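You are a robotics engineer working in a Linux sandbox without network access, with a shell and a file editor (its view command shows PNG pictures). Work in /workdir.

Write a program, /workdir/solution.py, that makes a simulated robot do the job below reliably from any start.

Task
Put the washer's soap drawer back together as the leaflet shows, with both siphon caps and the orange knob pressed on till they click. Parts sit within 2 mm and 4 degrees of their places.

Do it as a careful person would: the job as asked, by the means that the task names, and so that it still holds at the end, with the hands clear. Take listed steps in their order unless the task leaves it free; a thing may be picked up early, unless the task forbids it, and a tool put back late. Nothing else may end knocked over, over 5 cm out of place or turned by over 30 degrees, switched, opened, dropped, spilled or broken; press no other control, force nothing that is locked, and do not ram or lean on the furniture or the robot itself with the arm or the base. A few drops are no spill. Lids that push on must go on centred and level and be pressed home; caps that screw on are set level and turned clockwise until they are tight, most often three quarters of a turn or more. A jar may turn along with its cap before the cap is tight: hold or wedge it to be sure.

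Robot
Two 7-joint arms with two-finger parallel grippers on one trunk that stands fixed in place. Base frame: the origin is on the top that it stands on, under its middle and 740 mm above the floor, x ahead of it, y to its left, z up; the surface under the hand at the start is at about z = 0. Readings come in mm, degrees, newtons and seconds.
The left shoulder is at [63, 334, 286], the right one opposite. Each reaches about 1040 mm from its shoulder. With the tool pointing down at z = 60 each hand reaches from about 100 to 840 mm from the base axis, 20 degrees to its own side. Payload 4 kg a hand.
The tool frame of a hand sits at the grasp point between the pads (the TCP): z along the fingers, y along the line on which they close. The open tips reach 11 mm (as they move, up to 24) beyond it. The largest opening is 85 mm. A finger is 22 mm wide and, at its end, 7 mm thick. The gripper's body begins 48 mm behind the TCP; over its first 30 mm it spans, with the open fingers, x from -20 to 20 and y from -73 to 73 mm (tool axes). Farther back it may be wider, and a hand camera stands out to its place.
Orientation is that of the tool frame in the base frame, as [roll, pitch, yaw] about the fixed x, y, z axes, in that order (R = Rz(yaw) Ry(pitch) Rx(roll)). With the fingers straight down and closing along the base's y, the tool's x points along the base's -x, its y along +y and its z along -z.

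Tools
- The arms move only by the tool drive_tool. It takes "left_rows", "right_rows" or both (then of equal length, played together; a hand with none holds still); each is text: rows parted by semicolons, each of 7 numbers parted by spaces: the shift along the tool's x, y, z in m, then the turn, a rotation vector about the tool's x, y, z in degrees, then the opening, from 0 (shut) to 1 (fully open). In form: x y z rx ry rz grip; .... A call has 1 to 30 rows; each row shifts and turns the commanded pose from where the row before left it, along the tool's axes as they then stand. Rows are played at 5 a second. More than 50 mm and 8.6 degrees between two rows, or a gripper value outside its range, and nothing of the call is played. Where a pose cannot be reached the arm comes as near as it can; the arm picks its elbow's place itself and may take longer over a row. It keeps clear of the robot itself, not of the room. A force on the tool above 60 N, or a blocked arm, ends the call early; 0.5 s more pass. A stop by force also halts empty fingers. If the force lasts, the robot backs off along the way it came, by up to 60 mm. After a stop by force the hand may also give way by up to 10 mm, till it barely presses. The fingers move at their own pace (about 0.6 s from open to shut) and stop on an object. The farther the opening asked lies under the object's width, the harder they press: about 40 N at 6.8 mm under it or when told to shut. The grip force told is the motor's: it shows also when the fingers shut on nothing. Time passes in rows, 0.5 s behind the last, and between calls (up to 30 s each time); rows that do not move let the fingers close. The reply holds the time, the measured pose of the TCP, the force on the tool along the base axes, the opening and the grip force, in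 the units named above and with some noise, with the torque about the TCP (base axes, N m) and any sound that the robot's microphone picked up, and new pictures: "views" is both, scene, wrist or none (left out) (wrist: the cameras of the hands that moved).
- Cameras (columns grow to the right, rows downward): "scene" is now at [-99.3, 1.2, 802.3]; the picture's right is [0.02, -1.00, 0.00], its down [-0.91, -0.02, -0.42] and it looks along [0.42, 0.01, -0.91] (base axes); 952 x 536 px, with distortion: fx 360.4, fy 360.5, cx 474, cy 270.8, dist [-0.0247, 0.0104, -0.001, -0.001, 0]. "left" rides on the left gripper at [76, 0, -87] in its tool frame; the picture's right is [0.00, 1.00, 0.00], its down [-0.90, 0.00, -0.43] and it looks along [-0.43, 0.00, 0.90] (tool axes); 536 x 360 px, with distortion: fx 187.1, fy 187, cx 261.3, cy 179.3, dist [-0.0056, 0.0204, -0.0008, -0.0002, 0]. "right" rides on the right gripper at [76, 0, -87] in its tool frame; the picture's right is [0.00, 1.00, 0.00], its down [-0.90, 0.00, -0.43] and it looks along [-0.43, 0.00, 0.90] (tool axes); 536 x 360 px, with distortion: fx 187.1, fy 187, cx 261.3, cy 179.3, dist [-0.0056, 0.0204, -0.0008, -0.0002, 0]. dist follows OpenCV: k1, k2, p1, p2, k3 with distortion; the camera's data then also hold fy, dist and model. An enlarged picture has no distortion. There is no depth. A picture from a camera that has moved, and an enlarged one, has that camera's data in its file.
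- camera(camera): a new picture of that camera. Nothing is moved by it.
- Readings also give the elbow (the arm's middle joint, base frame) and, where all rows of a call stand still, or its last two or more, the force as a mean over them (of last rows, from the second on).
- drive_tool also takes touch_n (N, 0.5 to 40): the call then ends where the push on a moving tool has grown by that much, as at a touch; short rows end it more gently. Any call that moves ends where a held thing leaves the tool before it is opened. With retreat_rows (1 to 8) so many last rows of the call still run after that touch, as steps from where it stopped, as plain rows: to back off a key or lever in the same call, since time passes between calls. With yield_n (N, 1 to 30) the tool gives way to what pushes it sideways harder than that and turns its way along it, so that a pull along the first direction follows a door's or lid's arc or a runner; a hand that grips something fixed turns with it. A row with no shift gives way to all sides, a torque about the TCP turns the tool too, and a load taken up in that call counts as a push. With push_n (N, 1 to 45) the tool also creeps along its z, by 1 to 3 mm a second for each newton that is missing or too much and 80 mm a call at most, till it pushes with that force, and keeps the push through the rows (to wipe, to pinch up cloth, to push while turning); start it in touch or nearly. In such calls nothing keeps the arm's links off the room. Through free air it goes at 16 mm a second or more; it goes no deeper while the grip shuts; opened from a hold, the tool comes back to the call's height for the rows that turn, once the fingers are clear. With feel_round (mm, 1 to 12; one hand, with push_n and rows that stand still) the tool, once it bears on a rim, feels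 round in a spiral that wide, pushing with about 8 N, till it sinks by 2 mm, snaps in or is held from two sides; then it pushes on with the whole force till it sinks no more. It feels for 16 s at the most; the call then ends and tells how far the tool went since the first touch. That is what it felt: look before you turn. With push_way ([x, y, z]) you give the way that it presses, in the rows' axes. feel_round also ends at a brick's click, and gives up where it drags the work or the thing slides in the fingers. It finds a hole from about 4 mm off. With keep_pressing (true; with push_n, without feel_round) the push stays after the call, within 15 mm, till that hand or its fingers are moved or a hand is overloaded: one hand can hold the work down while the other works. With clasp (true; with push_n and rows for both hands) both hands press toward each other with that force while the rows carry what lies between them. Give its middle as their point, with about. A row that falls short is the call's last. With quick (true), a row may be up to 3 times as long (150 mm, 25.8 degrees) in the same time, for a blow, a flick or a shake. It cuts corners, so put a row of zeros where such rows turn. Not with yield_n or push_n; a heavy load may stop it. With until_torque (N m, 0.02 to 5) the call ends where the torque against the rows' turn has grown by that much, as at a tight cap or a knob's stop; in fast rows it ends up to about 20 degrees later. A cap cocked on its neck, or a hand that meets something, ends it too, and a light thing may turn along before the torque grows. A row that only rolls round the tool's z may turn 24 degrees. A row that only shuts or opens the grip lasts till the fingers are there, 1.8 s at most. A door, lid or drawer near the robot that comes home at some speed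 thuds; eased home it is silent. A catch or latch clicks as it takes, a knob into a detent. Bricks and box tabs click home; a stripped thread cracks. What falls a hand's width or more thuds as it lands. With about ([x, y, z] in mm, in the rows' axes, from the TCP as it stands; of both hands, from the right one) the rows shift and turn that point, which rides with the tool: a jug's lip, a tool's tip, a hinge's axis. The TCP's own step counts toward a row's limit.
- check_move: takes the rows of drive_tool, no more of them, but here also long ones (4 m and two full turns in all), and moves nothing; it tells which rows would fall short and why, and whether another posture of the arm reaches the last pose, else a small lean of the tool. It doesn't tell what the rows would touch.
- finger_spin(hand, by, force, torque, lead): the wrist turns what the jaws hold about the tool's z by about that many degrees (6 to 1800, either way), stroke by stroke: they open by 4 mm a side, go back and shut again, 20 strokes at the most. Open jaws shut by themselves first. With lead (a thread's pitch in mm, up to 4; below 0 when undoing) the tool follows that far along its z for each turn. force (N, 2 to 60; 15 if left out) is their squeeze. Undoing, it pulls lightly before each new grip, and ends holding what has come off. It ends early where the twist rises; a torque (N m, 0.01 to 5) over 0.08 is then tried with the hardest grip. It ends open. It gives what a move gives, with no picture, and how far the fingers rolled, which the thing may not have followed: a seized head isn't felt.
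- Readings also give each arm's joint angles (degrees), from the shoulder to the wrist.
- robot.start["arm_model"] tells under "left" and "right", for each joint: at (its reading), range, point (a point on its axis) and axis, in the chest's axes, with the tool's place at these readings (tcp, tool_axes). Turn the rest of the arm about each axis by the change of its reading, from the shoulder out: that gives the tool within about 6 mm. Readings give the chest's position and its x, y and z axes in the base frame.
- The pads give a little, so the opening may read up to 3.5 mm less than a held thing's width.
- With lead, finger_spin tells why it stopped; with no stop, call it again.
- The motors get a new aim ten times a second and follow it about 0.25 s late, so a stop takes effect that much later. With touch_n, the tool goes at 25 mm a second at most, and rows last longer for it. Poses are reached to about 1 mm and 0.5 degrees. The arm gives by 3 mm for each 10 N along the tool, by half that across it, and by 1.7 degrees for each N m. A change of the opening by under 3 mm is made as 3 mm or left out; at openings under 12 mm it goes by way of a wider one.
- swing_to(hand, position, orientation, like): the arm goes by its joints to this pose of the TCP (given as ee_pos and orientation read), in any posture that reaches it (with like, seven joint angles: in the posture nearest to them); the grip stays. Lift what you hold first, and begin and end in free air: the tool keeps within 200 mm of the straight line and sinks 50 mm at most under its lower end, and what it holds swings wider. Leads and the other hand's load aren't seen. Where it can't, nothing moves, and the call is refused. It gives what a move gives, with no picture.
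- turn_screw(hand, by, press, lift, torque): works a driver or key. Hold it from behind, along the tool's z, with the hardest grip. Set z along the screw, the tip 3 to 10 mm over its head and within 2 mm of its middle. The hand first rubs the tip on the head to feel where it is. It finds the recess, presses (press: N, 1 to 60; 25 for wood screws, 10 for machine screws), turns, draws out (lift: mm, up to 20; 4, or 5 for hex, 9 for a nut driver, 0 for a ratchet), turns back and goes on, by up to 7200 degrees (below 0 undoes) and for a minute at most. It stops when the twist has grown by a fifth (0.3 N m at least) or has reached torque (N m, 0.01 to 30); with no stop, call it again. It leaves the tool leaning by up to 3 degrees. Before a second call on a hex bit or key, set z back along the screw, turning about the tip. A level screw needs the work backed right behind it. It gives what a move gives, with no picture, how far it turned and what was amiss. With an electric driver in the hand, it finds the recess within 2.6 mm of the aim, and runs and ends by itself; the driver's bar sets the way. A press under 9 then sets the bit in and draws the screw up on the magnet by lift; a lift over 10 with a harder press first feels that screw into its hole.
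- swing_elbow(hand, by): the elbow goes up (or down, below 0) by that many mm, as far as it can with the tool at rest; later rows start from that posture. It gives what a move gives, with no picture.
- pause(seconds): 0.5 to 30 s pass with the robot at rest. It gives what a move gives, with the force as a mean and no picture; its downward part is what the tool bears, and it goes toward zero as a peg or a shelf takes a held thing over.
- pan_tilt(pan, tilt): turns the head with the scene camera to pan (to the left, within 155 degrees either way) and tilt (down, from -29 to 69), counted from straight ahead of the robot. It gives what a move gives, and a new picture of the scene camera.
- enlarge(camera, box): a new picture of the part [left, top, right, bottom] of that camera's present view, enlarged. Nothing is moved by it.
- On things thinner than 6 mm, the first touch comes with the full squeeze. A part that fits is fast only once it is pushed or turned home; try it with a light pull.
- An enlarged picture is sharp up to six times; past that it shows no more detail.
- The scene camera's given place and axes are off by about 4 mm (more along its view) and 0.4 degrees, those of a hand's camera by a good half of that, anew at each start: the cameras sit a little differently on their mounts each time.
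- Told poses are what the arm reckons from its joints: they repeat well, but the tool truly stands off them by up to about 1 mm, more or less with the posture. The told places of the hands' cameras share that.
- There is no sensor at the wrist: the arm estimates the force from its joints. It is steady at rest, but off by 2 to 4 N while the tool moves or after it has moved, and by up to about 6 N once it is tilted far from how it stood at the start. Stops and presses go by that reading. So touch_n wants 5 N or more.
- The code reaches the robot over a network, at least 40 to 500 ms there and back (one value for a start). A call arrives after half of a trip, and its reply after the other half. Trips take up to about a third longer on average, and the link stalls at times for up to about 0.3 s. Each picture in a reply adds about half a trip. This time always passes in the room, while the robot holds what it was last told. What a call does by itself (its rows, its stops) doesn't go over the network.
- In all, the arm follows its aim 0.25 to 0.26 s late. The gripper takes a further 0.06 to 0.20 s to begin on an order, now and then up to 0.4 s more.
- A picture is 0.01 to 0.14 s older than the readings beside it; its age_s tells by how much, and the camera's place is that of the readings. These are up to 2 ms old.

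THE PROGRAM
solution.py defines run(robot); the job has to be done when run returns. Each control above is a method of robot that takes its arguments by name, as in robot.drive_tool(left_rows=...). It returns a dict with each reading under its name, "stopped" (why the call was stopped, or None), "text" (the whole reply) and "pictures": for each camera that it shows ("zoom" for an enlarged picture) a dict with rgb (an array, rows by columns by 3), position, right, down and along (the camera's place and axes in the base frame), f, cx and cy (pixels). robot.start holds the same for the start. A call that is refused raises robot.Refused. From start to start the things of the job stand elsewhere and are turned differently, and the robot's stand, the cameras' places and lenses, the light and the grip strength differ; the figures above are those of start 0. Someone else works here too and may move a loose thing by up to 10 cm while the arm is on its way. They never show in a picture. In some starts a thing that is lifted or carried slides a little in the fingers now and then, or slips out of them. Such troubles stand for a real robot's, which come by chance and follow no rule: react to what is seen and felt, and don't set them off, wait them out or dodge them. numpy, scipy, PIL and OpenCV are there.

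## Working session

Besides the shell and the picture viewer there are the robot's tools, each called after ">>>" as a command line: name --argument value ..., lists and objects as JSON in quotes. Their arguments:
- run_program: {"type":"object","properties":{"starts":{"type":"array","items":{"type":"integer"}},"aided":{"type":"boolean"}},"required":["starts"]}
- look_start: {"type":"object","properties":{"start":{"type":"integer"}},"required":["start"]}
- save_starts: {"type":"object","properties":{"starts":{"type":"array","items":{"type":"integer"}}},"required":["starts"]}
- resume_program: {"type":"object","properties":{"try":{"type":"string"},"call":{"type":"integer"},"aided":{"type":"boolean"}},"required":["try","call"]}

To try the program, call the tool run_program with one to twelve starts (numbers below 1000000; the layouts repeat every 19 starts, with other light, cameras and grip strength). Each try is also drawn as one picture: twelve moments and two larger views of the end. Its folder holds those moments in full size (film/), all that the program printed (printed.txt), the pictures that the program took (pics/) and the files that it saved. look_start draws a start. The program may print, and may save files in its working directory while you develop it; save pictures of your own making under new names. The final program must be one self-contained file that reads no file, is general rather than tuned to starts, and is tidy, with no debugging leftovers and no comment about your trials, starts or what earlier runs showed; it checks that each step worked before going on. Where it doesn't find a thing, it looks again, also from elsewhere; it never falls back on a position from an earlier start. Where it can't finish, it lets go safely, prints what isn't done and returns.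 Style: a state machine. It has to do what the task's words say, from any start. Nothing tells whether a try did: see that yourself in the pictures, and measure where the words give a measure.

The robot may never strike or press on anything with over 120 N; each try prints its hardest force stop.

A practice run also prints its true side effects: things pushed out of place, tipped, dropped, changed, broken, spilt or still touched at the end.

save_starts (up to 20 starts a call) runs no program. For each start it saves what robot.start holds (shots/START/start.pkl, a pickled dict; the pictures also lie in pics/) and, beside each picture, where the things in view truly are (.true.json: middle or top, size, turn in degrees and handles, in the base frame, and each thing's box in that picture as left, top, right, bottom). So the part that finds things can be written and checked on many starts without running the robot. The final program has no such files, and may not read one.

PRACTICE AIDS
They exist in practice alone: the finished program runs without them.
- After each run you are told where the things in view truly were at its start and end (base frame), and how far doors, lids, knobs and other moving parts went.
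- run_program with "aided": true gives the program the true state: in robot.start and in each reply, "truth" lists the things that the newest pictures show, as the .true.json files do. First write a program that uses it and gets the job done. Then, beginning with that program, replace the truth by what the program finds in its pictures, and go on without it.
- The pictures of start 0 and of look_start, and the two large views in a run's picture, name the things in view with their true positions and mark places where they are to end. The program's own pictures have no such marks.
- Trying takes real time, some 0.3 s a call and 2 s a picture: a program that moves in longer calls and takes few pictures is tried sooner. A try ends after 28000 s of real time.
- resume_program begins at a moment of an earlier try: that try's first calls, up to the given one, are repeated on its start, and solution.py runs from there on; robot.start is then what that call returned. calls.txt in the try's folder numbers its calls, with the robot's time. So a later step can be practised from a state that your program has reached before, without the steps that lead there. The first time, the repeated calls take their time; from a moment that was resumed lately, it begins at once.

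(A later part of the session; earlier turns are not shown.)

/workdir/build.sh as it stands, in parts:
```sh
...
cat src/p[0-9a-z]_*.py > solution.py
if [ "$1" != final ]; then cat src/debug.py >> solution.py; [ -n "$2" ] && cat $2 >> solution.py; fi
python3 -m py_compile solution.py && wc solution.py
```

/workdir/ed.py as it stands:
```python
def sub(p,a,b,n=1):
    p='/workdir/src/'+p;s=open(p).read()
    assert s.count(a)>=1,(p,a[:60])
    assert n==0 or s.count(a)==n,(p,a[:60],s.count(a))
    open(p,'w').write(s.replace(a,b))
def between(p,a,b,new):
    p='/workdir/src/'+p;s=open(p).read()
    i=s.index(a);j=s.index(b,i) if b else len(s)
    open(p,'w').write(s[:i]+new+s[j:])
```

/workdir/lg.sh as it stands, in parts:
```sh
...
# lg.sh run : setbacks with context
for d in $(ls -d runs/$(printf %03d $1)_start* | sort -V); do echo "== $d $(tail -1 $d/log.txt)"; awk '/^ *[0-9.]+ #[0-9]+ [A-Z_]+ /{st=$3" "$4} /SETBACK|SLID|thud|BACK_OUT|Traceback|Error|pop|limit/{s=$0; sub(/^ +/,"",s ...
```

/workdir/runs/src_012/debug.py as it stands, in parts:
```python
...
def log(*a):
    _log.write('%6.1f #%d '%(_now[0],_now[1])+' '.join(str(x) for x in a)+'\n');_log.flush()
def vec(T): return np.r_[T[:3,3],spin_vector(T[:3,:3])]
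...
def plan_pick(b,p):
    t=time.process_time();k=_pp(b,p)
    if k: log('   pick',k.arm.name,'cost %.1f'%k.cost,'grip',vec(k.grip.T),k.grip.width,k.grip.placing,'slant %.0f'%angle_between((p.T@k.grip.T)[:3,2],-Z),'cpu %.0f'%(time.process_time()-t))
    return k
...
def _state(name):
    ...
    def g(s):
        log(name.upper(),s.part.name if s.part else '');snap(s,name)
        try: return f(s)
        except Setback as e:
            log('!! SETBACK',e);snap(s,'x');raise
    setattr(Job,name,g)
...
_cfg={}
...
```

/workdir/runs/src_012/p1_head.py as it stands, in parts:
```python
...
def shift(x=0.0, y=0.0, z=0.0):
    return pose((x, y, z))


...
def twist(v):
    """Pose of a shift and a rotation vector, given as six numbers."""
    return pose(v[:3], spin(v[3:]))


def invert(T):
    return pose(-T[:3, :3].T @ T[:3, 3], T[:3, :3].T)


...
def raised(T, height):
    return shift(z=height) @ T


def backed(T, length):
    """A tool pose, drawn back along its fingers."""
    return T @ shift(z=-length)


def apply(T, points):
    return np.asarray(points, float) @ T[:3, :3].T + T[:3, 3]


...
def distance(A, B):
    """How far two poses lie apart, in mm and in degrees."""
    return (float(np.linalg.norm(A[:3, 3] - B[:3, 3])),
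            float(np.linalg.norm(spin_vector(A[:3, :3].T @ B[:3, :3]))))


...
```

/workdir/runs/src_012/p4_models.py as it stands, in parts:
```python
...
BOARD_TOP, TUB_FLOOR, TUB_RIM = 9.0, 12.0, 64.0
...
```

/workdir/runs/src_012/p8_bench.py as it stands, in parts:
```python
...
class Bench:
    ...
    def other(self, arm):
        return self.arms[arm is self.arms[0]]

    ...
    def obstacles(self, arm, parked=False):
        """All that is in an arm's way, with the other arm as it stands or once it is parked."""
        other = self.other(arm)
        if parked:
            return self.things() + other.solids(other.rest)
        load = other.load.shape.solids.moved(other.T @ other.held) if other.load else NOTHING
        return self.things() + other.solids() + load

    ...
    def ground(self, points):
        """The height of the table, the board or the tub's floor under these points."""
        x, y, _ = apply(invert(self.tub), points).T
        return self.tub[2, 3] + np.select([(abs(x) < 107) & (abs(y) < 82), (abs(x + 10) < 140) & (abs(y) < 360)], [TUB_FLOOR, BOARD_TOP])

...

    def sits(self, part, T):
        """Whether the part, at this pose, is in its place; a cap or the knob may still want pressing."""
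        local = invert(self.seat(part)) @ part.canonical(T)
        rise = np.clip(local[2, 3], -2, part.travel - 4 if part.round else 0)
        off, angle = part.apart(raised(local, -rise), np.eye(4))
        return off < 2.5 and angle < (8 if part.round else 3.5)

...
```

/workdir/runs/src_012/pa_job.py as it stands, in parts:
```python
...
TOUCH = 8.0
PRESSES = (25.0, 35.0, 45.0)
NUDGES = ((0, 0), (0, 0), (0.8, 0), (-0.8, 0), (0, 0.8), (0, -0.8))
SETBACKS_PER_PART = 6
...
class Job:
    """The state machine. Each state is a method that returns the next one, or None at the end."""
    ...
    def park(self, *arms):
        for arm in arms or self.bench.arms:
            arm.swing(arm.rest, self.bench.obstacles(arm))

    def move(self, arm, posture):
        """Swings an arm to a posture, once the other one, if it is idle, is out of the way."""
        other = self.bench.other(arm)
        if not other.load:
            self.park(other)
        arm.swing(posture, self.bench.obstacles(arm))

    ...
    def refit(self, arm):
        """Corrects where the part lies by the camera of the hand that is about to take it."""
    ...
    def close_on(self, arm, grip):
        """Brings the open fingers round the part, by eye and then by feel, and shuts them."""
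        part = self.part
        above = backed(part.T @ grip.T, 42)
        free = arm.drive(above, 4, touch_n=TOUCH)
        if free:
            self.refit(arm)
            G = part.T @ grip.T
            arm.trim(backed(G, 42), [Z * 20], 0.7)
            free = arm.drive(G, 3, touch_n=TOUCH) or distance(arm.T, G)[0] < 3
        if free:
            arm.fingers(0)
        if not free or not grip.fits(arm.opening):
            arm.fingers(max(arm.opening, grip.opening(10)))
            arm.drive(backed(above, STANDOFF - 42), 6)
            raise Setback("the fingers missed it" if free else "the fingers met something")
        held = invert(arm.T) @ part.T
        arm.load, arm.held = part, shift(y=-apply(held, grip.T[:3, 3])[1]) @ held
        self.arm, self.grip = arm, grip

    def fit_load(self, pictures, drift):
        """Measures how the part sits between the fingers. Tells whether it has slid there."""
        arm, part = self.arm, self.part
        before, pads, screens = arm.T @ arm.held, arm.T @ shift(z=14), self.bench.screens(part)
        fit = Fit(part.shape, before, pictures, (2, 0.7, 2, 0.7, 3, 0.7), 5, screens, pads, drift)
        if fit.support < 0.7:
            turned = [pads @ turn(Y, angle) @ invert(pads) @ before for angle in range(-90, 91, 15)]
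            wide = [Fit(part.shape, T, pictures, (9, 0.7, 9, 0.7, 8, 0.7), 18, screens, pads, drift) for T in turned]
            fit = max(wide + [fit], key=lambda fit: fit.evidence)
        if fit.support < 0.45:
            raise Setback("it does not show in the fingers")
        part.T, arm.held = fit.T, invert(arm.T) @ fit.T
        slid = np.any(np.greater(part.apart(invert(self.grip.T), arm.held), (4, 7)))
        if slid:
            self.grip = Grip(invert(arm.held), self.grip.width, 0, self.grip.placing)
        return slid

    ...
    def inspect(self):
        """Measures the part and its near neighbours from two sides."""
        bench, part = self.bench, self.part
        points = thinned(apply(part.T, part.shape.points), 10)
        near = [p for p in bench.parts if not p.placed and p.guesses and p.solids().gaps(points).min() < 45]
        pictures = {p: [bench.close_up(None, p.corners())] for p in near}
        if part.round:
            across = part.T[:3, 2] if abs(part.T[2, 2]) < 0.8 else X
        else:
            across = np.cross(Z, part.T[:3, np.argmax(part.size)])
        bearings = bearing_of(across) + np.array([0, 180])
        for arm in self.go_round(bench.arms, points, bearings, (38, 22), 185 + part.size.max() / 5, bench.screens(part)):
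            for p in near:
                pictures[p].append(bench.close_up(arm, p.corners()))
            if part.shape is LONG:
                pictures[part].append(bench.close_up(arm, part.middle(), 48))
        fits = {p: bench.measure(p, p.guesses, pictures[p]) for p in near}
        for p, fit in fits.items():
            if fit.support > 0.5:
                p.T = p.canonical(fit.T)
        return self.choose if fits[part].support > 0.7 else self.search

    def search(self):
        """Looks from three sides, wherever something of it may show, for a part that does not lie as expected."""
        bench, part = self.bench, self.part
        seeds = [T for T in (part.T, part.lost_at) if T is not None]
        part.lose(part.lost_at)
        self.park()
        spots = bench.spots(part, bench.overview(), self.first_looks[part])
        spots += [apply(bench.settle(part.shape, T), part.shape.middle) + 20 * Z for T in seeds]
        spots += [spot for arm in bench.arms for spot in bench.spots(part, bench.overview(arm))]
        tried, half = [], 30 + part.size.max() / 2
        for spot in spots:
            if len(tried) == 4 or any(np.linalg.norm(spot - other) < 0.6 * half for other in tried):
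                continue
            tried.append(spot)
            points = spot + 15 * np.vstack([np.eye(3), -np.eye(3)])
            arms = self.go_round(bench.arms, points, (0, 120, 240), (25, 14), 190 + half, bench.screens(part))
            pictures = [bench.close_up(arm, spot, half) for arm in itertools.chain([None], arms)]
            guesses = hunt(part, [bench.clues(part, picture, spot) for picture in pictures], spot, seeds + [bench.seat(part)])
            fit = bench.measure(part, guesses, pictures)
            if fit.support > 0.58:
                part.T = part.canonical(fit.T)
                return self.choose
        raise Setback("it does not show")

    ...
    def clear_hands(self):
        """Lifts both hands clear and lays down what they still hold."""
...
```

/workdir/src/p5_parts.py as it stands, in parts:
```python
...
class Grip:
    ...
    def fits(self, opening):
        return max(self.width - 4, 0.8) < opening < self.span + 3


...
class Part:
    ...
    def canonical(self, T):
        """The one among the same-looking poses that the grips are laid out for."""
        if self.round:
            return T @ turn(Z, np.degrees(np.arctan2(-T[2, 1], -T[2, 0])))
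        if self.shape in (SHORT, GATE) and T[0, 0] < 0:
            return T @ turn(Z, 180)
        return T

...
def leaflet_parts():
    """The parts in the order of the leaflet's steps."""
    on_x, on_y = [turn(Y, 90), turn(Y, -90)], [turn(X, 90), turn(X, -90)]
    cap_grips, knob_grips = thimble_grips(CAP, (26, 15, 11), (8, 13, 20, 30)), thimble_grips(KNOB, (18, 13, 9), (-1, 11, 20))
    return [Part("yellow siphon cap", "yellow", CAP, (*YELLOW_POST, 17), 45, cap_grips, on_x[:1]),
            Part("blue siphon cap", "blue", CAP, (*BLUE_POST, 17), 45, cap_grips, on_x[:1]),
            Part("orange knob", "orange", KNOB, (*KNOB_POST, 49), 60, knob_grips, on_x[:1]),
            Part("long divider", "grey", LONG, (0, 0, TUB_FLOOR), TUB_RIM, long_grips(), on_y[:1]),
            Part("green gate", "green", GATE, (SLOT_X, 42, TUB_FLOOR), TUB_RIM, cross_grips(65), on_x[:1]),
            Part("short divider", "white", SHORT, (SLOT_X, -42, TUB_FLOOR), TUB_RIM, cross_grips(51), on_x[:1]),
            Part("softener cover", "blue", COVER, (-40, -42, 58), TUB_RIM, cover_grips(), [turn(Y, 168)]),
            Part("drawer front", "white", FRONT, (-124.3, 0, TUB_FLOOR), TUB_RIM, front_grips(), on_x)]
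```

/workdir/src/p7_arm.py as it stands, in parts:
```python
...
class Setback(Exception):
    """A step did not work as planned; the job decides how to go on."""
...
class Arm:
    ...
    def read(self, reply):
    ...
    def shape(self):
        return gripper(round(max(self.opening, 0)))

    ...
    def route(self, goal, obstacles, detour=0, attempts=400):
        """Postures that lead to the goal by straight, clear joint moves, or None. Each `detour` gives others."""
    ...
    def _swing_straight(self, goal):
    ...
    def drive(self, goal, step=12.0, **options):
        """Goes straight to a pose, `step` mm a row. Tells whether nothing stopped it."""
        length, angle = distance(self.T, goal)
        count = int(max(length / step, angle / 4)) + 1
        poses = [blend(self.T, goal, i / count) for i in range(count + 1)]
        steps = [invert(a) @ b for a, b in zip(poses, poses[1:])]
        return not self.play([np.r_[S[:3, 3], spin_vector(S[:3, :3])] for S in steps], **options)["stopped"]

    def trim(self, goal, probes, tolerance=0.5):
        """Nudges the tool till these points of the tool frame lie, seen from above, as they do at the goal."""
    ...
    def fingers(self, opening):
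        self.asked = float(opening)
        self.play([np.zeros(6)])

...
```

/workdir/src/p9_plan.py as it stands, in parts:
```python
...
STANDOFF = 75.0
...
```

View /workdir/v/a.png

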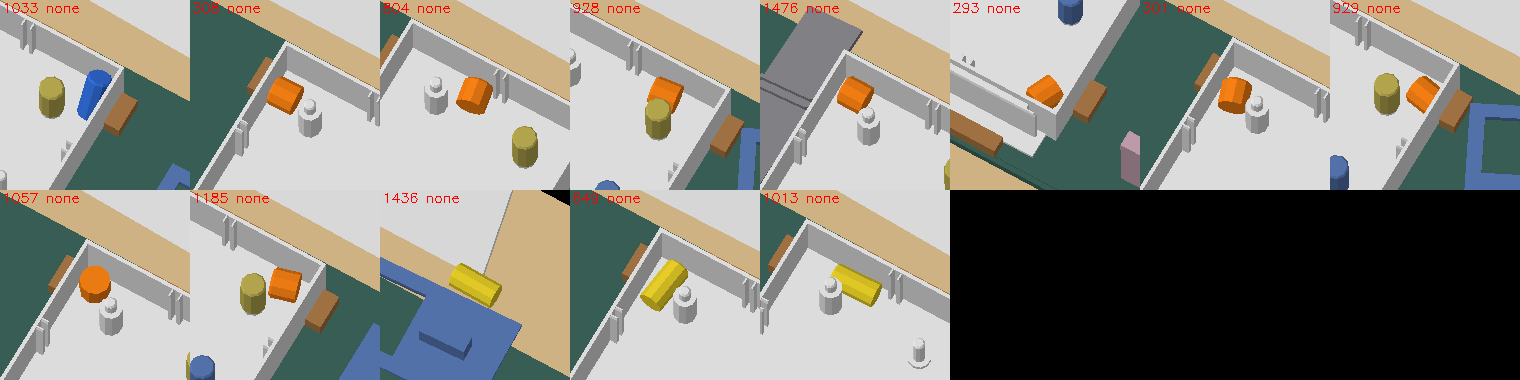

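```bash
cd /workdir && python3 - <<'E'
from ed import *
between('pa_job.py','        part = self.part\n        above = backed','    def fit_load','''        part, opening = self.part, arm.asked
        above = backed(part.T @ grip.entry, 42)
        free = arm.drive(above, 4, touch_n=TOUCH)
        if free:
            self.refit(arm)
            G = part.T @ grip.entry
            arm.trim(backed(G, 42), [Z * 20], 0.7)
            free = arm.drive(G, 3, touch_n=TOUCH) or distance(arm.T, G)[0] < 3
        if free:
            arm.fingers(0)
        if not free or not grip.fits(arm.opening):
            arm.fingers(opening)
            arm.drive(backed(above, STANDOFF - 42), 6)
            raise Setback("the fingers missed it" if free else "the fingers met something")
        held = grip.skew @ invert(arm.T) @ part.T
        arm.load, arm.held = part, shift(y=-apply(held, grip.T[:3, 3])[1]) @ held
        self.arm, self.grip = arm, grip

''')
sub('pa_job.py','''                p.T = p.canonical(fit.T)''','''                bench.note(p, fit.T)''')
sub('pa_job.py','''                part.T = part.canonical(fit.T)
''','''                bench.note(part, fit.T)
''')
sub('p8_bench.py','''    def sits(self''','''    def note(self, part, T):
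        """Takes a measured pose as the part's, set on the ground if it is about to touch it."""
        points = apply(T, part.shape.points)
        clearance = np.min(points[:, 2] - self.ground(points))
        part.T = part.canonical(raised(T, -clearance) if abs(clearance) < 2.5 else T)

    def sits(self''')
sub('p5_parts.py','(-124.3, 0, TUB_FLOOR)','(-124.6, 0, TUB_FLOOR)')
sub('pa_job.py','NUDGES = ((0, 0), (0, 0), (0.8, 0), (-0.8, 0), (0, 0.8), (0, -0.8))','NUDGES = ((0, 0), (-0.6, 0), (0.6, 0), (0, 0.8), (0, -0.8), (-1.2, 0), (1.2, 0))')
sub('debug.py',"k.grip.width,k.grip.placing,'slant","k.grip.width,k.grip.placing,'skew',vec(k.grip.skew)[3:].round(),'open %.0f'%k.opening,'slant")
E
cat > cfg_drop.py <<'E'
def _setup(job):
    rng=np.random.default_rng(int(abs(sum(job.bench.robot.start['left_joint angles']))*977+time.time()))
    done=set();move=Job.move;b=job.bench
    def dropping(s,arm,posture):
        p=arm.load;state=sys._getframe(1).f_code.co_name
        if not p or p in done or state not in('carry','hand_over') or (state=='hand_over' and rng.random()<.6): return move(s,arm,posture)
        done.add(p)
        if not b.other(arm).load: s.park(b.other(arm))
        qs=[arm.joints]+(arm.route(posture,b.obstacles(arm)) or [arm.joints])
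        u=min(rng.uniform(0.05,1.15),1)*(len(qs)-1);k=min(int(u),len(qs)-2)
        for q in qs[1:k+1]+[qs[k]+(u-k)*(qs[k+1]-qs[k])]: arm._swing_straight(q)
        if u==len(qs)-1 and state=='carry': arm.drive(raised(arm.T,-rng.uniform(0,55)),8)
        arm.drive(arm.T@twist(np.r_[0,0,0,rng.normal(size=3)*3]))
        log('   INDUCED at',apply(invert(b.tub)@arm.T@arm.held,p.shape.middle).round())
        arm.fingers(min(arm.opening+25,85));arm.fingers(0)
        return move(s,arm,posture)
    Job.move=dropping
    def give_up(s):
        log('!! GIVEUP',s.part.name);print('GIVEUP',s.part.name)
        try: s.clear_hands()
        except Setback: return None
        s.part.placed=True
        return s.next_step
    Job.give_up=give_up
    Job.review=lambda s:None
    global print
    print=lambda *a:None
_cfg['setup']=_setup
E
cat > dl.sh <<'E'
#!/bin/bash
# dl.sh run : per part outcome after drops
python3 - $1 <<'P'
import glob,re,sys
for d in sorted(glob.glob('/workdir/runs/%03d_start*'%int(sys.argv[1])),key=lambda d:int(d.split('start')[-1])):
    L=open(d+'/log.txt').read().split('\n');ev={};st=part=None
    for l in L:
        m=re.match(r' *[\d.]+ #(\d+) ([A-Z_]+) (.*)',l)
        if m:
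            st,part=m[2],m[3].split(' ')[0]
            if st in('SEARCH','BACK_OUT','DRAG'): ev.setdefault(part,[]).append(st[0]+m[1])
        m=re.match(r' *[\d.]+ #(\d+) +(!! SETBACK|!! GIVEUP|INDUCED|pick|Traceback)(.*)',l)
        if m:
            k=m[2]
            if k=='pick': t='rough' if 'skew [0. 0. 0.]' not in l else None
            elif k=='INDUCED': t='drop'
            elif k=='!! SETBACK': t=None if ev.get(part,[''])[-1]=='drop' else '%s#%s:%s'%(st.lower(),m[1],m[3].replace(' it ','').replace(' the ',' ').strip()[:22])
            else: t=k
            if t: ev.setdefault(part,[]).append(t)
    print('==',d.split('start')[-1],L[-2][:40],'| clean:',' '.join(p+'*'*(len(e)>1) for p,e in ev.items() if e[0]=='drop' and not any(':' in x or 'rough' in x for x in e)))
    for p,e in ev.items():
        if e[0]!='drop' or any(':' in x or 'rough' in x for x in e): print('   ',p,' '.join(e))
P
E
chmod +x dl.sh; ./build.sh dev cfg_drop.py
```

```text
  2310  13668 115388 solution.py
```

>>> run_program --starts '[2,3,4,5,6,10,16,14,7,12,1,13]' --aided true

```text
start 2: the program ran to its end; ended at 1447 s after 803 calls; force stops 0; side effects: none; picture: runs/015_start2/film.png
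truly, at the start (base frame, mm): long grey divider middle [320.0, 165.0, 34.0], turned -90.0 degrees; short white divider middle [365.0, 275.0, 34.0], turned -90.0 degrees; green liquid gate middle [265.0, 275.0, 41.0], turned -90.0 degrees; blue softener cover middle [362.0, -185.0, 23.0], turned -90.0 degrees; white drawer front middle [222.0, -250.0, 45.0], turned -90.0 degrees; blue siphon cap middle [315.0, -256.0, 19.0], turned 91.0 degrees; yellow siphon cap middle [352.0, -267.0, 19.0], turned 164.0 degrees; orange release knob middle [445.0, -311.0, 20.0], turned 126.0 degrees; soap drawer tub middle [319.0, -10.0, 37.0], turned -90.0 degrees; soap drawer leaflet middle [590.0, -5.0, 133.0], turned -89.0 degrees; green work board middle [320.0, -10.0, 12.0], turned -90.0 degrees
truly, at the end (base frame, mm): long grey divider middle [330.0, -10.0, 38.0], turned -90.0 degrees; short white divider middle [360.0, -52.0, 38.0], turned -90.0 degrees; green liquid gate middle [360.0, 32.0, 45.0], turned 90.0 degrees; blue softener cover middle [291.0, -51.0, 72.0], turned -90.0 degrees; white drawer front middle [202.0, -10.0, 48.0], turned -90.0 degrees; blue siphon cap middle [318.0, -52.0, 37.0], turned -90.0 degrees; yellow siphon cap middle [399.0, -52.0, 37.0], turned -44.0 degrees; orange release knob middle [404.0, 32.0, 60.0], turned 105.0 degrees; soap drawer tub middle [319.0, -10.0, 37.0], turned -90.0 degrees; green work board middle [320.0, -10.0, 12.0], turned -90.0 degrees; soap drawer leaflet middle [590.0, -5.0, 133.0], turned -89.0 degrees

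start 3: the program ran to its end; ended at 1176 s after 569 calls; force stops 0; side effects: none; picture: runs/015_start3/film.png
truly, at the start (base frame, mm): long grey divider middle [272.0, 251.0, 15.0], turned -82.0 degrees; short white divider middle [315.0, 325.0, 34.0], turned -90.0 degrees; green liquid gate middle [215.0, 325.0, 41.0], turned -90.0 degrees; blue softener cover middle [376.0, -157.0, 23.0], turned -173.0 degrees; white drawer front middle [172.0, -200.0, 45.0], turned -90.0 degrees; blue siphon cap middle [341.0, -298.0, 19.0], turned -165.0 degrees; yellow siphon cap middle [388.0, -352.0, 10.0], turned 142.0 degrees; orange release knob middle [243.0, -315.0, 20.0], turned 17.0 degrees; soap drawer leaflet middle [540.0, 46.0, 133.0], turned -90.0 degrees; soap drawer tub middle [269.0, 40.0, 37.0], turned -90.0 degrees; green work board middle [270.0, 40.0, 12.0], turned -90.0 degrees
truly, at the end (base frame, mm): long grey divider middle [280.0, 40.0, 38.0], turned -90.0 degrees; short white divider middle [316.0, 329.0, 35.0], turned -90.0 degrees; green liquid gate middle [275.0, 230.0, 11.0], turned -28.0 degrees; blue softener cover middle [376.0, -157.0, 23.0], turned -173.0 degrees; white drawer front middle [172.0, -200.0, 45.0], turned -90.0 degrees; blue siphon cap middle [268.0, -2.0, 37.0], turned -180.0 degrees; yellow siphon cap middle [349.0, -2.0, 37.0], turned -54.0 degrees; orange release knob middle [354.0, 82.0, 60.0], turned -18.0 degrees; soap drawer tub middle [269.0, 40.0, 37.0], turned -90.0 degrees; green work board middle [270.0, 40.0, 12.0], turned -90.0 degrees; soap drawer leaflet middle [540.0, 46.0, 133.0], turned -90.0 degrees

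start 4: the program ran to its end; ended at 1464 s after 788 calls; force stops 1, the hardest at 60 N; side effects: none; picture: runs/015_start4/film.png
truly, at the start (base frame, mm): long grey divider middle [320.0, 265.0, 34.0], turned -90.0 degrees; short white divider middle [365.0, 375.0, 34.0], turned -90.0 degrees; green liquid gate middle [265.0, 375.0, 41.0], turned -90.0 degrees; blue softener cover middle [362.0, -85.0, 23.0], turned -90.0 degrees; white drawer front middle [117.0, -149.0, 36.0], turned -91.0 degrees; blue siphon cap middle [512.0, -242.0, 10.0], turned -163.0 degrees; yellow siphon cap middle [443.0, -183.0, 19.0], turned -118.0 degrees; orange release knob middle [368.0, -306.0, 11.0], turned 119.0 degrees; soap drawer tub middle [319.0, 90.0, 37.0], turned -90.0 degrees; soap drawer leaflet middle [590.0, 90.0, 133.0], turned -90.0 degrees; green work board middle [320.0, 90.0, 12.0], turned -90.0 degrees
truly, at the end (base frame, mm): long grey divider middle [332.0, 91.0, 38.0], turned -90.0 degrees; short white divider middle [362.0, 49.0, 38.0], turned -90.0 degrees; green liquid gate middle [380.0, -210.0, 11.0], turned -90.0 degrees; blue softener cover middle [292.0, 49.0, 72.0], turned -90.0 degrees; white drawer front middle [204.0, 91.0, 48.0], turned -90.0 degrees; blue siphon cap middle [320.0, 49.0, 37.0], turned 148.0 degrees; yellow siphon cap middle [401.0, 49.0, 37.0], turned -89.0 degrees; orange release knob middle [406.0, 133.0, 60.0], turned 104.0 degrees; soap drawer tub middle [321.0, 91.0, 37.0], turned -90.0 degrees; green work board middle [322.0, 91.0, 12.0], turned -90.0 degrees; soap drawer leaflet middle [590.0, 90.0, 133.0], turned -90.0 degrees

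start 5: the program ran to its end; ended at 1657 s after 813 calls; force stops 0; side effects: none; picture: runs/015_start5/film.png
truly, at the start (base frame, mm): long grey divider middle [320.0, 265.0, 34.0], turned -90.0 degrees; short white divider middle [365.0, 375.0, 34.0], turned -90.0 degrees; green liquid gate middle [265.0, 375.0, 41.0], turned -90.0 degrees; blue softener cover middle [362.0, -85.0, 23.0], turned -90.0 degrees; white drawer front middle [129.0, -155.0, 41.0], turned -42.0 degrees; blue siphon cap middle [348.0, -226.0, 19.0], turned -139.0 degrees; yellow siphon cap middle [279.0, -246.0, 19.0], turned 11.0 degrees; orange release knob middle [427.0, -229.0, 20.0], turned 2.0 degrees; soap drawer tub middle [319.0, 90.0, 37.0], turned -90.0 degrees; soap drawer leaflet middle [584.0, 56.0, 133.0], turned -93.0 degrees; green work board middle [320.0, 90.0, 12.0], turned -90.0 degrees
truly, at the end (base frame, mm): long grey divider middle [330.0, 89.0, 38.0], turned -90.0 degrees; short white divider middle [361.0, 47.0, 38.0], turned -90.0 degrees; green liquid gate middle [361.0, 131.0, 45.0], turned 90.0 degrees; blue softener cover middle [291.0, 48.0, 72.0], turned -90.0 degrees; white drawer front middle [202.0, 90.0, 48.0], turned -90.0 degrees; yellow siphon cap middle [399.0, 48.0, 37.0], turned 133.0 degrees; orange release knob middle [404.0, 132.0, 60.0], turned 69.0 degrees; soap drawer tub middle [319.0, 90.0, 37.0], turned -90.0 degrees; green work board middle [320.0, 90.0, 12.0], turned -90.0 degrees; soap drawer leaflet middle [584.0, 56.0, 133.0], turned -93.0 degrees

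start 6: the program ran to its end; ended at 1768 s after 811 calls; force stops 0; side effects: none; picture: runs/015_start6/film.png
truly, at the start (base frame, mm): long grey divider middle [320.0, 265.0, 34.0], turned -90.0 degrees; short white divider middle [365.0, 375.0, 34.0], turned -90.0 degrees; green liquid gate middle [265.0, 375.0, 41.0], turned -90.0 degrees; blue softener cover middle [362.0, -85.0, 23.0], turned -90.0 degrees; white drawer front middle [222.0, -150.0, 45.0], turned -90.0 degrees; blue siphon cap middle [394.0, -308.0, 10.0], turned 75.0 degrees; yellow siphon cap middle [417.0, -254.0, 19.0], turned 89.0 degrees; orange release knob middle [288.0, -264.0, 20.0], turned 62.0 degrees; soap drawer leaflet middle [590.0, 90.0, 133.0], turned -90.0 degrees; soap drawer tub middle [319.0, 90.0, 37.0], turned -90.0 degrees; green work board middle [320.0, 90.0, 12.0], turned -90.0 degrees
truly, at the end (base frame, mm): long grey divider middle [331.0, 91.0, 38.0], turned -90.0 degrees; short white divider middle [361.0, 49.0, 38.0], turned -90.0 degrees; green liquid gate middle [361.0, 133.0, 45.0], turned 90.0 degrees; blue softener cover middle [292.0, 49.0, 72.0], turned -91.0 degrees; white drawer front middle [203.0, 90.0, 48.0], turned -90.0 degrees; yellow siphon cap middle [400.0, 48.0, 37.0], turned -92.0 degrees; orange release knob middle [405.0, 132.0, 60.0], turned -10.0 degrees; soap drawer tub middle [320.0, 90.0, 37.0], turned -90.0 degrees; green work board middle [320.0, 90.0, 12.0], turned -90.0 degrees; soap drawer leaflet middle [590.0, 90.0, 133.0], turned -90.0 degrees

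start 10: the program ran to its end; ended at 1588 s after 808 calls; force stops 0; side effects: none; picture: runs/015_start10/film.png
truly, at the start (base frame, mm): long grey divider middle [270.0, 215.0, 34.0], turned -90.0 degrees; short white divider middle [315.0, 325.0, 34.0], turned -90.0 degrees; green liquid gate middle [215.0, 325.0, 41.0], turned -90.0 degrees; blue softener cover middle [312.0, -135.0, 23.0], turned -90.0 degrees; white drawer front middle [172.0, -200.0, 45.0], turned -90.0 degrees; blue siphon cap middle [273.0, -226.0, 19.0], turned -46.0 degrees; yellow siphon cap middle [400.0, -270.0, 19.0], turned 0.0 degrees; orange release knob middle [404.0, -333.0, 15.0], turned 149.0 degrees; soap drawer leaflet middle [534.0, 54.0, 133.0], turned -88.0 degrees; soap drawer tub middle [269.0, 40.0, 37.0], turned -90.0 degrees; green work board middle [270.0, 40.0, 12.0], turned -90.0 degrees
truly, at the end (base frame, mm): long grey divider middle [281.0, 40.0, 38.0], turned -90.0 degrees; short white divider middle [311.0, -2.0, 38.0], turned -90.0 degrees; green liquid gate middle [310.0, 82.0, 45.0], turned 90.0 degrees; blue softener cover middle [241.0, -1.0, 72.0], turned -90.0 degrees; white drawer front middle [92.0, 3.0, 15.0], turned -91.0 degrees; blue siphon cap middle [268.0, -2.0, 37.0], turned -180.0 degrees; yellow siphon cap middle [349.0, -2.0, 37.0], turned -135.0 degrees; orange release knob middle [354.0, 82.0, 60.0], turned 3.0 degrees; soap drawer tub middle [269.0, 40.0, 37.0], turned -90.0 degrees; green work board middle [270.0, 40.0, 12.0], turned -90.0 degrees; soap drawer leaflet middle [535.0, 54.0, 133.0], turned -88.0 degrees

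start 16: the program ran to its end; ended at 1630 s after 841 calls; force stops 0; side effects: none; picture: runs/015_start16/film.png
truly, at the start (base frame, mm): long grey divider middle [320.0, 165.0, 34.0], turned -90.0 degrees; short white divider middle [365.0, 275.0, 34.0], turned -90.0 degrees; green liquid gate middle [265.0, 275.0, 41.0], turned -90.0 degrees; blue softener cover middle [362.0, -185.0, 23.0], turned -90.0 degrees; white drawer front middle [187.0, -240.0, 45.0], turned -95.0 degrees; blue siphon cap middle [435.0, -297.0, 19.0], turned -32.0 degrees; yellow siphon cap middle [346.0, -269.0, 19.0], turned 29.0 degrees; orange release knob middle [384.0, -429.0, 11.0], turned 114.0 degrees; soap drawer leaflet middle [581.0, -50.0, 133.0], turned -91.0 degrees; soap drawer tub middle [319.0, -10.0, 37.0], turned -90.0 degrees; green work board middle [320.0, -10.0, 12.0], turned -90.0 degrees
truly, at the end (base frame, mm): long grey divider middle [330.0, -11.0, 38.0], turned -90.0 degrees; short white divider middle [361.0, -52.0, 38.0], turned -90.0 degrees; green liquid gate middle [360.0, 32.0, 45.0], turned 90.0 degrees; blue softener cover middle [292.0, -52.0, 72.0], turned -90.0 degrees; white drawer front middle [202.0, -10.0, 48.0], turned -90.0 degrees; blue siphon cap middle [318.0, -52.0, 37.0], turned -97.0 degrees; yellow siphon cap middle [399.0, -52.0, 37.0], turned 178.0 degrees; orange release knob middle [404.0, 32.0, 60.0], turned 14.0 degrees; soap drawer tub middle [319.0, -10.0, 37.0], turned -90.0 degrees; green work board middle [320.0, -10.0, 12.0], turned -90.0 degrees; soap drawer leaflet middle [581.0, -50.0, 133.0], turned -91.0 degrees

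start 14: the program ran to its end; ended at 1759 s after 859 calls; force stops 0; side effects: none; picture: runs/015_start14/film.png
truly, at the start (base frame, mm): long grey divider middle [320.0, 215.0, 34.0], turned -90.0 degrees; short white divider middle [365.0, 325.0, 34.0], turned -90.0 degrees; green liquid gate middle [265.0, 325.0, 41.0], turned -90.0 degrees; blue softener cover middle [336.0, -132.0, 23.0], turned -78.0 degrees; white drawer front middle [232.0, -305.0, 45.0], turned 27.0 degrees; blue siphon cap middle [425.0, -343.0, 10.0], turned -129.0 degrees; yellow siphon cap middle [387.0, -217.0, 19.0], turned 88.0 degrees; orange release knob middle [453.0, -215.0, 20.0], turned 99.0 degrees; soap drawer leaflet middle [576.0, 105.0, 133.0], turned -89.0 degrees; soap drawer tub middle [319.0, 40.0, 37.0], turned -90.0 degrees; green work board middle [320.0, 40.0, 12.0], turned -90.0 degrees
truly, at the end (base frame, mm): long grey divider middle [331.0, 39.0, 38.0], turned -90.0 degrees; short white divider middle [361.0, -3.0, 38.0], turned 89.0 degrees; green liquid gate middle [361.0, 82.0, 45.0], turned -90.0 degrees; blue softener cover middle [291.0, -2.0, 72.0], turned -90.0 degrees; white drawer front middle [203.0, 40.0, 48.0], turned -90.0 degrees; blue siphon cap middle [319.0, -3.0, 37.0], turned 134.0 degrees; yellow siphon cap middle [400.0, -3.0, 37.0], turned -29.0 degrees; orange release knob middle [405.0, 81.0, 60.0], turned 35.0 degrees; soap drawer tub middle [320.0, 39.0, 37.0], turned -90.0 degrees; green work board middle [320.0, 40.0, 12.0], turned -90.0 degrees; soap drawer leaflet middle [578.0, 105.0, 133.0], turned -90.0 degrees

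start 7: the program ran to its end; ended at 2431 s after 1074 calls; force stops 0; side effects: drawer long wall on the floor; picture: runs/015_start7/film.png
truly, at the start (base frame, mm): long grey divider middle [355.0, 185.0, 22.0], turned 68.0 degrees; short white divider middle [365.0, 325.0, 34.0], turned -90.0 degrees; green liquid gate middle [265.0, 325.0, 41.0], turned -90.0 degrees; blue softener cover middle [362.0, -135.0, 23.0], turned -90.0 degrees; white drawer front middle [244.0, -287.0, 45.0], turned -94.0 degrees; blue siphon cap middle [433.0, -344.0, 10.0], turned -113.0 degrees; yellow siphon cap middle [472.0, -271.0, 15.0], turned 8.0 degrees; orange release knob middle [326.0, -314.0, 20.0], turned 146.0 degrees; soap drawer leaflet middle [582.0, 26.0, 133.0], turned -91.0 degrees; soap drawer tub middle [319.0, 40.0, 37.0], turned -90.0 degrees; green work board middle [320.0, 40.0, 12.0], turned -90.0 degrees
truly, at the end (base frame, mm): long grey divider middle [1236.0, 805.0, -734.0], turned -124.0 degrees; short white divider middle [359.0, -2.0, 38.0], turned -90.0 degrees; green liquid gate middle [362.0, 320.0, 25.0], turned -89.0 degrees; blue softener cover middle [289.0, -2.0, 72.0], turned -90.0 degrees; white drawer front middle [201.0, 38.0, 48.0], turned -90.0 degrees; blue siphon cap middle [316.0, -3.0, 37.0], turned -134.0 degrees; yellow siphon cap middle [397.0, -2.0, 37.0], turned -89.0 degrees; orange release knob middle [402.0, 82.0, 60.0], turned 53.0 degrees; soap drawer tub middle [317.0, 39.0, 37.0], turned -90.0 degrees; green work board middle [318.0, 40.0, 12.0], turned -90.0 degrees; soap drawer leaflet middle [582.0, 26.0, 133.0], turned -91.0 degrees

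start 12: the program ran to its end; ended at 1849 s after 814 calls; force stops 0; side effects: none; picture: runs/015_start12/film.png
truly, at the start (base frame, mm): long grey divider middle [320.0, 115.0, 34.0], turned -90.0 degrees; short white divider middle [365.0, 225.0, 34.0], turned -90.0 degrees; green liquid gate middle [265.0, 225.0, 41.0], turned -90.0 degrees; blue softener cover middle [362.0, -235.0, 23.0], turned -90.0 degrees; white drawer front middle [222.0, -300.0, 45.0], turned -90.0 degrees; blue siphon cap middle [497.0, -415.0, 10.0], turned -73.0 degrees; yellow siphon cap middle [366.0, -336.0, 19.0], turned 95.0 degrees; orange release knob middle [344.0, -449.0, 12.0], turned -5.0 degrees; soap drawer leaflet middle [590.0, -64.0, 133.0], turned -91.0 degrees; soap drawer tub middle [319.0, -60.0, 37.0], turned -90.0 degrees; green work board middle [320.0, -60.0, 12.0], turned -90.0 degrees
truly, at the end (base frame, mm): long grey divider middle [330.0, -60.0, 38.0], turned -90.0 degrees; short white divider middle [360.0, -101.0, 38.0], turned -90.0 degrees; green liquid gate middle [360.0, -18.0, 45.0], turned 90.0 degrees; blue softener cover middle [290.0, -101.0, 72.0], turned -90.0 degrees; white drawer front middle [203.0, -59.0, 48.0], turned -90.0 degrees; blue siphon cap middle [318.0, -101.0, 37.0], turned -89.0 degrees; yellow siphon cap middle [399.0, -101.0, 37.0], turned 174.0 degrees; soap drawer tub middle [319.0, -59.0, 37.0], turned -90.0 degrees; green work board middle [320.0, -60.0, 12.0], turned -90.0 degrees; soap drawer leaflet middle [590.0, -64.0, 133.0], turned -91.0 degrees

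start 1: the program ran to its end; ended at 1804 s after 920 calls; force stops 0; side effects: none; picture: runs/015_start1/film.png
truly, at the start (base frame, mm): long grey divider middle [320.0, 215.0, 34.0], turned -90.0 degrees; short white divider middle [365.0, 325.0, 34.0], turned -90.0 degrees; green liquid gate middle [265.0, 325.0, 41.0], turned -90.0 degrees; blue softener cover middle [362.0, -135.0, 23.0], turned -90.0 degrees; white drawer front middle [222.0, -200.0, 45.0], turned -90.0 degrees; blue siphon cap middle [424.0, -358.0, 10.0], turned -94.0 degrees; yellow siphon cap middle [518.0, -335.0, 10.0], turned 172.0 degrees; orange release knob middle [377.0, -236.0, 20.0], turned 26.0 degrees; soap drawer leaflet middle [581.0, 54.0, 133.0], turned -92.0 degrees; soap drawer tub middle [319.0, 40.0, 37.0], turned -90.0 degrees; green work board middle [320.0, 40.0, 12.0], turned -90.0 degrees
truly, at the end (base frame, mm): long grey divider middle [330.0, 40.0, 38.0], turned -90.0 degrees; short white divider middle [360.0, -3.0, 38.0], turned 90.0 degrees; green liquid gate middle [360.0, 82.0, 45.0], turned -90.0 degrees; blue softener cover middle [291.0, -2.0, 72.0], turned -90.0 degrees; white drawer front middle [202.0, 40.0, 48.0], turned -90.0 degrees; blue siphon cap middle [318.0, -3.0, 37.0], turned -104.0 degrees; yellow siphon cap middle [399.0, -3.0, 37.0], turned 104.0 degrees; orange release knob middle [404.0, 81.0, 60.0], turned -95.0 degrees; soap drawer tub middle [319.0, 39.0, 37.0], turned -90.0 degrees; green work board middle [320.0, 40.0, 12.0], turned -90.0 degrees; soap drawer leaflet middle [581.0, 54.0, 133.0], turned -92.0 degrees

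start 13: the program ran to its end; ended at 1186 s after 557 calls; force stops 0; side effects: none; picture: runs/015_start13/film.png
truly, at the start (base frame, mm): long grey divider middle [270.0, 165.0, 34.0], turned -90.0 degrees; short white divider middle [315.0, 275.0, 34.0], turned -90.0 degrees; green liquid gate middle [215.0, 275.0, 41.0], turned -90.0 degrees; blue softener cover middle [346.0, -185.0, 23.0], turned -122.0 degrees; white drawer front middle [172.0, -250.0, 45.0], turned -90.0 degrees; blue siphon cap middle [341.0, -411.0, 10.0], turned -67.0 degrees; yellow siphon cap middle [247.0, -402.0, 10.0], turned -76.0 degrees; orange release knob middle [420.0, -377.0, 11.0], turned -157.0 degrees; soap drawer leaflet middle [540.0, -10.0, 133.0], turned -90.0 degrees; soap drawer tub middle [269.0, -10.0, 37.0], turned -90.0 degrees; green work board middle [270.0, -10.0, 12.0], turned -90.0 degrees
truly, at the end (base frame, mm): long grey divider middle [280.0, -10.0, 38.0], turned -90.0 degrees; short white divider middle [320.0, 36.0, 52.0], turned -19.0 degrees; green liquid gate middle [311.0, 32.0, 45.0], turned -90.0 degrees; blue softener cover middle [345.0, -186.0, 23.0], turned -123.0 degrees; white drawer front middle [172.0, -250.0, 45.0], turned -90.0 degrees; blue siphon cap middle [268.0, -52.0, 37.0], turned -38.0 degrees; yellow siphon cap middle [349.0, -52.0, 37.0], turned -180.0 degrees; orange release knob middle [354.0, 32.0, 60.0], turned 137.0 degrees; soap drawer tub middle [269.0, -10.0, 37.0], turned -90.0 degrees; green work board middle [270.0, -10.0, 12.0], turned -90.0 degrees
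```

```bash
cd /workdir && cp -r src runs/src_015; ./dl.sh 15
```

```text
== 1 1803.1 #909 END real 2488 cpu 265 | clean: yellow long green softener* drawer
    blue choose#169:has been moved drop
    orange drop rough set_down#325:laid down to be taken 
    short drop rough take#617:fingers missed it
== 2 1446.9 #797 END real 2062 cpu 199 | clean: yellow blue orange long* green short* softener* drawer
== 3 1175.5 #566 END real 1682 cpu 226 | clean: yellow blue orange*
    long take#324:fingers missed it drop
    green drop S467 take#488:fingers met something S491 take#512:fingers met something S515 hand_over#538:a swing was stopped: s recover#539:slipped out of fingers hand_over#565:a swing was stopped: s !! GIVEUP
== 4 1463.7 #785 END real 2008 cpu 224 | clean: yellow blue orange long short softener* drawer*
    green drop rough take#459:fingers missed it take#481:fingers missed it take#501:fingers missed it set_down#525:slipped out of fingers !! GIVEUP
== 5 1655.5 #808 END real 2303 cpu 202 | clean: blue long* green short* softener drawer
    yellow drop rough
    orange drop S261 set_down#291:laid down to be taken 
== 6 1766.4 #811 END real 2417 cpu 230 | clean: blue orange long short* softener drawer
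    yellow drop rough
    green drop S405 rough take#427:fingers missed it take#449:fingers missed it set_down#474:laid down to be taken 
== 7 2430.3 #1036 END real 3243 cpu 489 | clean: yellow blue softener*
    orange drop S237 set_down#263:laid down to be taken 
    long drop S409 search#417:right arm finds no cle S419 search#429:right arm finds no cle S434 search#442:left arm finds no clea S444 search#483:does not show !! GIVEUP
    green S492 drop S530 take#554:fingers missed it S564 take#587:fingers missed it S597 take#623:fingers missed it S633 take#656:fingers missed it S663 take#687:fingers missed it !! GIVEUP
    short S690 rough drop S719
    drawer drop rough hand_over#939:slipped out of fingers rough choose#956:left arm finds no clea rough choose#971:left arm finds no clea rough choose#990:left arm finds no clea rough
== 10 1588.0 #808 END real 2328 cpu 303 | clean: yellow blue long* green short softener*
    orange drop S247 choose#260:there is no room for f S263 choose#276:there is no room for f S279
    drawer drop S737 rough take#759:fingers missed it S762 choose#773:there is no room for f S775 choose#784:there is no room for f rough take#801:fingers missed it choose#807:there is no room for f !! GIVEUP
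== 12 1847.2 #812 END real 2517 cpu 230 | clean: yellow blue orange long* green short softener
    drawer drop rough hand_over#737:does not show in finge
== 13 1185.6 #557 END real 1659 cpu 165 | clean: blue orange long green short*
    yellow drop rough take#79:fingers missed it
== 14 1757.8 #853 END real 2388 cpu 221 | clean: blue orange* green short* softener drawer
    yellow choose#31:has been moved drop
    long drop S394 hand_over#420:slipped out of fingers B460
== 16 1629.6 #838 END real 2303 cpu 242 | clean: yellow long green short* softener* drawer
    blue drop S152 set_down#180:laid down to be taken 
    orange take#265:has been moved drop
```

```bash
cd /workdir && cat > seg.sh <<'E'
#!/bin/bash
# seg.sh run start from to [width]
awk -v a=$3 -v b=$4 '{n=substr($2,2)+0; if ($2 !~ /^#/ || (n>=a && n<=b)) print}' runs/$(printf %03d $1)_start$2/log.txt | grep -vE "anchor|RECOVER|LOCATE|INSPECT|CHOOSE" | sed -E 's/ +/ /g; s/drift \[[^]]*\]//; s/stopped( in row [0-9]+)? \((left|right) hand\): //; s/the force on the tool changed by as m[a-z]*/touch/; s/; the commanded[a-z ]*//' | cut -c1-${5:-190}
E
chmod +x seg.sh; tail -12 runs/015_start13/log.txt | cut -c1-200; echo ---7; ./seg.sh 15 7 385 412; echo ---4; ./seg.sh 15 4 440 530
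```

```text
    shape, random = part.shape, np.random.default_rng(len(seeds) + int(spot[0]))
                                ~~~~~~~~~~~~~~~~~~~~~^^^^^^^^^^^^^^^^^^^^^^^^^^^
  File "numpy/random/_generator.pyx", line 5082, in numpy.random._generator.default_rng
  File "numpy/random/_pcg64.pyx", line 123, in numpy.random._pcg64.PCG64.__init__
  File "numpy/random/bit_generator.pyx", line 535, in numpy.random.bit_generator.BitGenerator.__init__
  File "numpy/random/bit_generator.pyx", line 315, in numpy.random.bit_generator.SeedSequence.__init__
  File "numpy/random/bit_generator.pyx", line 389, in numpy.random.bit_generator.SeedSequence.get_assembled_entropy
  File "numpy/random/bit_generator.pyx", line 140, in numpy.random.bit_generator._coerce_to_uint32_array
  File "numpy/random/bit_generator.pyx", line 70, in numpy.random.bit_generator._int_to_uint32_array
ValueError: expected non-negative integer

1185.6 #557 END real 1659 cpu 165
---7
 795.1 #392 measure long divider sup 0.93 [2116, 1449, 657, 1229] mid [ 300.77 -174.33 24.73] rot [89.88 -6.63 -5.2 ] 
 795.1 #392 measure softener cover sup 0.83 [897, 275] mid [ 361.88 -136.63 21.76] rot [-0.26 -0.01 -0.13] 
 795.1 #392 measure drawer front sup 0.84 [833, -175] mid [ 242.88 -289.69 43.76] rot [-0.13 -0.54 -4.21] 
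 795.1 #392 pick right cost 12.6 grip [ 30. 26.3 22. 69.28 69.28 -69.28] 11 False skew [0. 0. 0.] open 25 slant 1 cpu 2
 806.5 #395 pre sup 0.94 n 337 chg [-0.89 1.22 0.15 0.02 0.01 -0.01] 
 806.5 #395 TAKE long divider
 809.4 #397 pre sup 0.93 n 321 chg [-0.19 0.11 0.11 0.04 -0. 0.01] 
 820.1 #402 HAND_OVER long divider
 821.8 #403 REFUSED swing_to it found no way there; nothing moved {'hand': 'right', 'position': [309.62138145718797, 200.88879142136, 150.0793928959922], 'orientation': [-180.0, 45.0, -90.00
 823.4 #404 REFUSED swing_to it found no way there; nothing moved {'hand': 'right', 'position': [309.62138145718797, 200.88879142136, 150.0793928959922], 'orientation': [-180.0, 45.0, -90.00
 827.4 #405 REFUSED swing_to it found no way there; nothing moved {'hand': 'right', 'position': [309.62138145718797, 200.88879142136, 150.0793928959922], 'orientation': [-180.0, 45.0, -90.00
 831.4 #406 REFUSED swing_to it found no way there; nothing moved {'hand': 'right', 'position': [309.62138145718797, 200.88879142136, 150.0793928959922], 'orientation': [-180.0, 45.0, -90.00
 833.4 #407 > swing_to right {} the held thing left the tool['heard: thud, thud'] p [615.9, -238.2, 437.1] F [-1.1, 3.2, -2.4] w 0.0
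 833.4 #407 !! SETBACK it slipped out of the fingers
 837.6 #408 > swing_to right {} None ['heard: thud, thud'] p [369.5, -328.7, 451.4] F [-1.7, 0.6, -0.4] w 0.0
 837.6 #409 at {'long d': (None, [1236.0, 805.0, -734.0])}
 837.6 #409 SEARCH long divider
---4
 784.2 #442 at {'green ': ([297, 249, 11], [297.0, 249.0, 11.0])}
 803.2 #450 measure green gate sup 0.75 [343, -8] mid [296.41 248.91 12.76] rot [ 126.52 2.02 -126.62] 
 803.2 #450 pick left cost 25.2 grip [ 18.54 -5.84 32.5 66.4 -73.59 -73.59] 65 False skew [ -4. -0. -10.] open 83 slant 6 cpu 18
 825.3 #453 pre sup 0.84 n 217 chg [ 0.22 -0.55 0.05 0.06 -0.01 -0.08] 
 825.3 #453 TAKE green gate
 827.8 #455 pre sup 0.84 n 216 chg [ 0. -0.14 0.06 0.06 -0.01 -0.06] 
 832.8 #457 > drive_tool left {} the force on the tool passed its limit a [] p [299.2, 242.2, 34.2] F [-0.8, -1.2, 2.2] w 0.0
 837.1 #459 !! SETBACK the fingers missed it
 843.0 #462 at {'green ': ([360, 219, 15], [362.0, 219.0, 11.0])}
 865.2 #470 measure green gate sup 0.82 [365, 27] mid [362.25 219.74 12.28] rot [ 118.66 16.81 -118.35] 
 865.2 #470 pick right cost 5.9 grip [-16.25 0. 32.5 -69.28 69.28 -69.28] 65 False skew [0. 0. 0.] open 79 slant 0 cpu 4
 878.9 #474 pre sup 0.83 n 183 chg [ 0.06 -0.3 0.02 0.03 -0.01 0.06] 
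 878.9 #474 TAKE green gate
 881.4 #476 pre sup 0.78 n 183 chg [-0.13 0.08 0.02 0.02 -0.01 0.04] 
 887.9 #479 > drive_tool right {} the held thing left the tool; the comma [] p [362.0, 222.7, 36.9] F [-0.6, 1.2, -1.0] w 0.0
 892.2 #481 !! SETBACK the fingers missed it
 898.2 #484 at {'green ': ([358, 218, 20], [363.0, 220.0, 11.0])}
 916.7 #490 measure green gate sup 0.84 [340, 9] mid [363.17 220.81 12.33] rot [ 118.95 17.31 -117.77] 
 916.7 #490 pick right cost 5.9 grip [-16.25 0. 32.5 -69.28 69.28 -69.28] 65 False skew [0. 0. 0.] open 79 slant 1 cpu 1
 925.5 #494 pre sup 0.86 n 182 chg [-0.2 -0.45 0.01 0.02 -0.01 0.03] 
 925.5 #494 TAKE green gate
 927.9 #496 pre sup 0.83 n 182 chg [ 0.03 0.16 -0. 0.02 -0.02 -0. ] 
 939.0 #501 !! SETBACK the fingers missed it
 945.3 #504 at {'green ': ([361, 220, 17], [365.0, 221.0, 11.0])}
 963.6 #512 measure green gate sup 0.84 [347, 25] mid [364.76 221.43 12.71] rot [ 117.91 18.47 -117.33] 
 963.6 #512 pick right cost 6.5 grip [-16.25 0. 32.5 69.28 69.28 69.28] 65 False skew [0. 0. 0.] open 79 slant 0 cpu 1
 976.4 #516 pre sup 0.76 n 154 chg [0.19 1.03 0.04 0.02 0. 0.11] 
 976.4 #516 TAKE green gate
 978.9 #518 pre sup 0.75 n 140 chg [-0.08 -0.38 0.02 0.02 0.01 0.03] 
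 987.9 #522 HAND_OVER green gate
 987.9 #522 SET_DOWN green gate
 998.5 #525 > drive_tool right {'touch_n': 8.0} the held thing left the tool; the comm [] p [370.1, -209.1, 36.7] F [0.1, 0.0, 8.0] w 0.0
 998.5 #525 !! SETBACK it slipped out of the fingers
 998.5 #525 !! GIVEUP green gate
 999.4 #526 > drive_tool right {} the held thing left the tool; the comma [] p [368.2, -208.9, 45.1] F [0.1, 0.8, -0.5] w 0.0
1005.6 #528 at {'short ': ([371, 377, 35], [368.0, 376.0, 34.0])}
```

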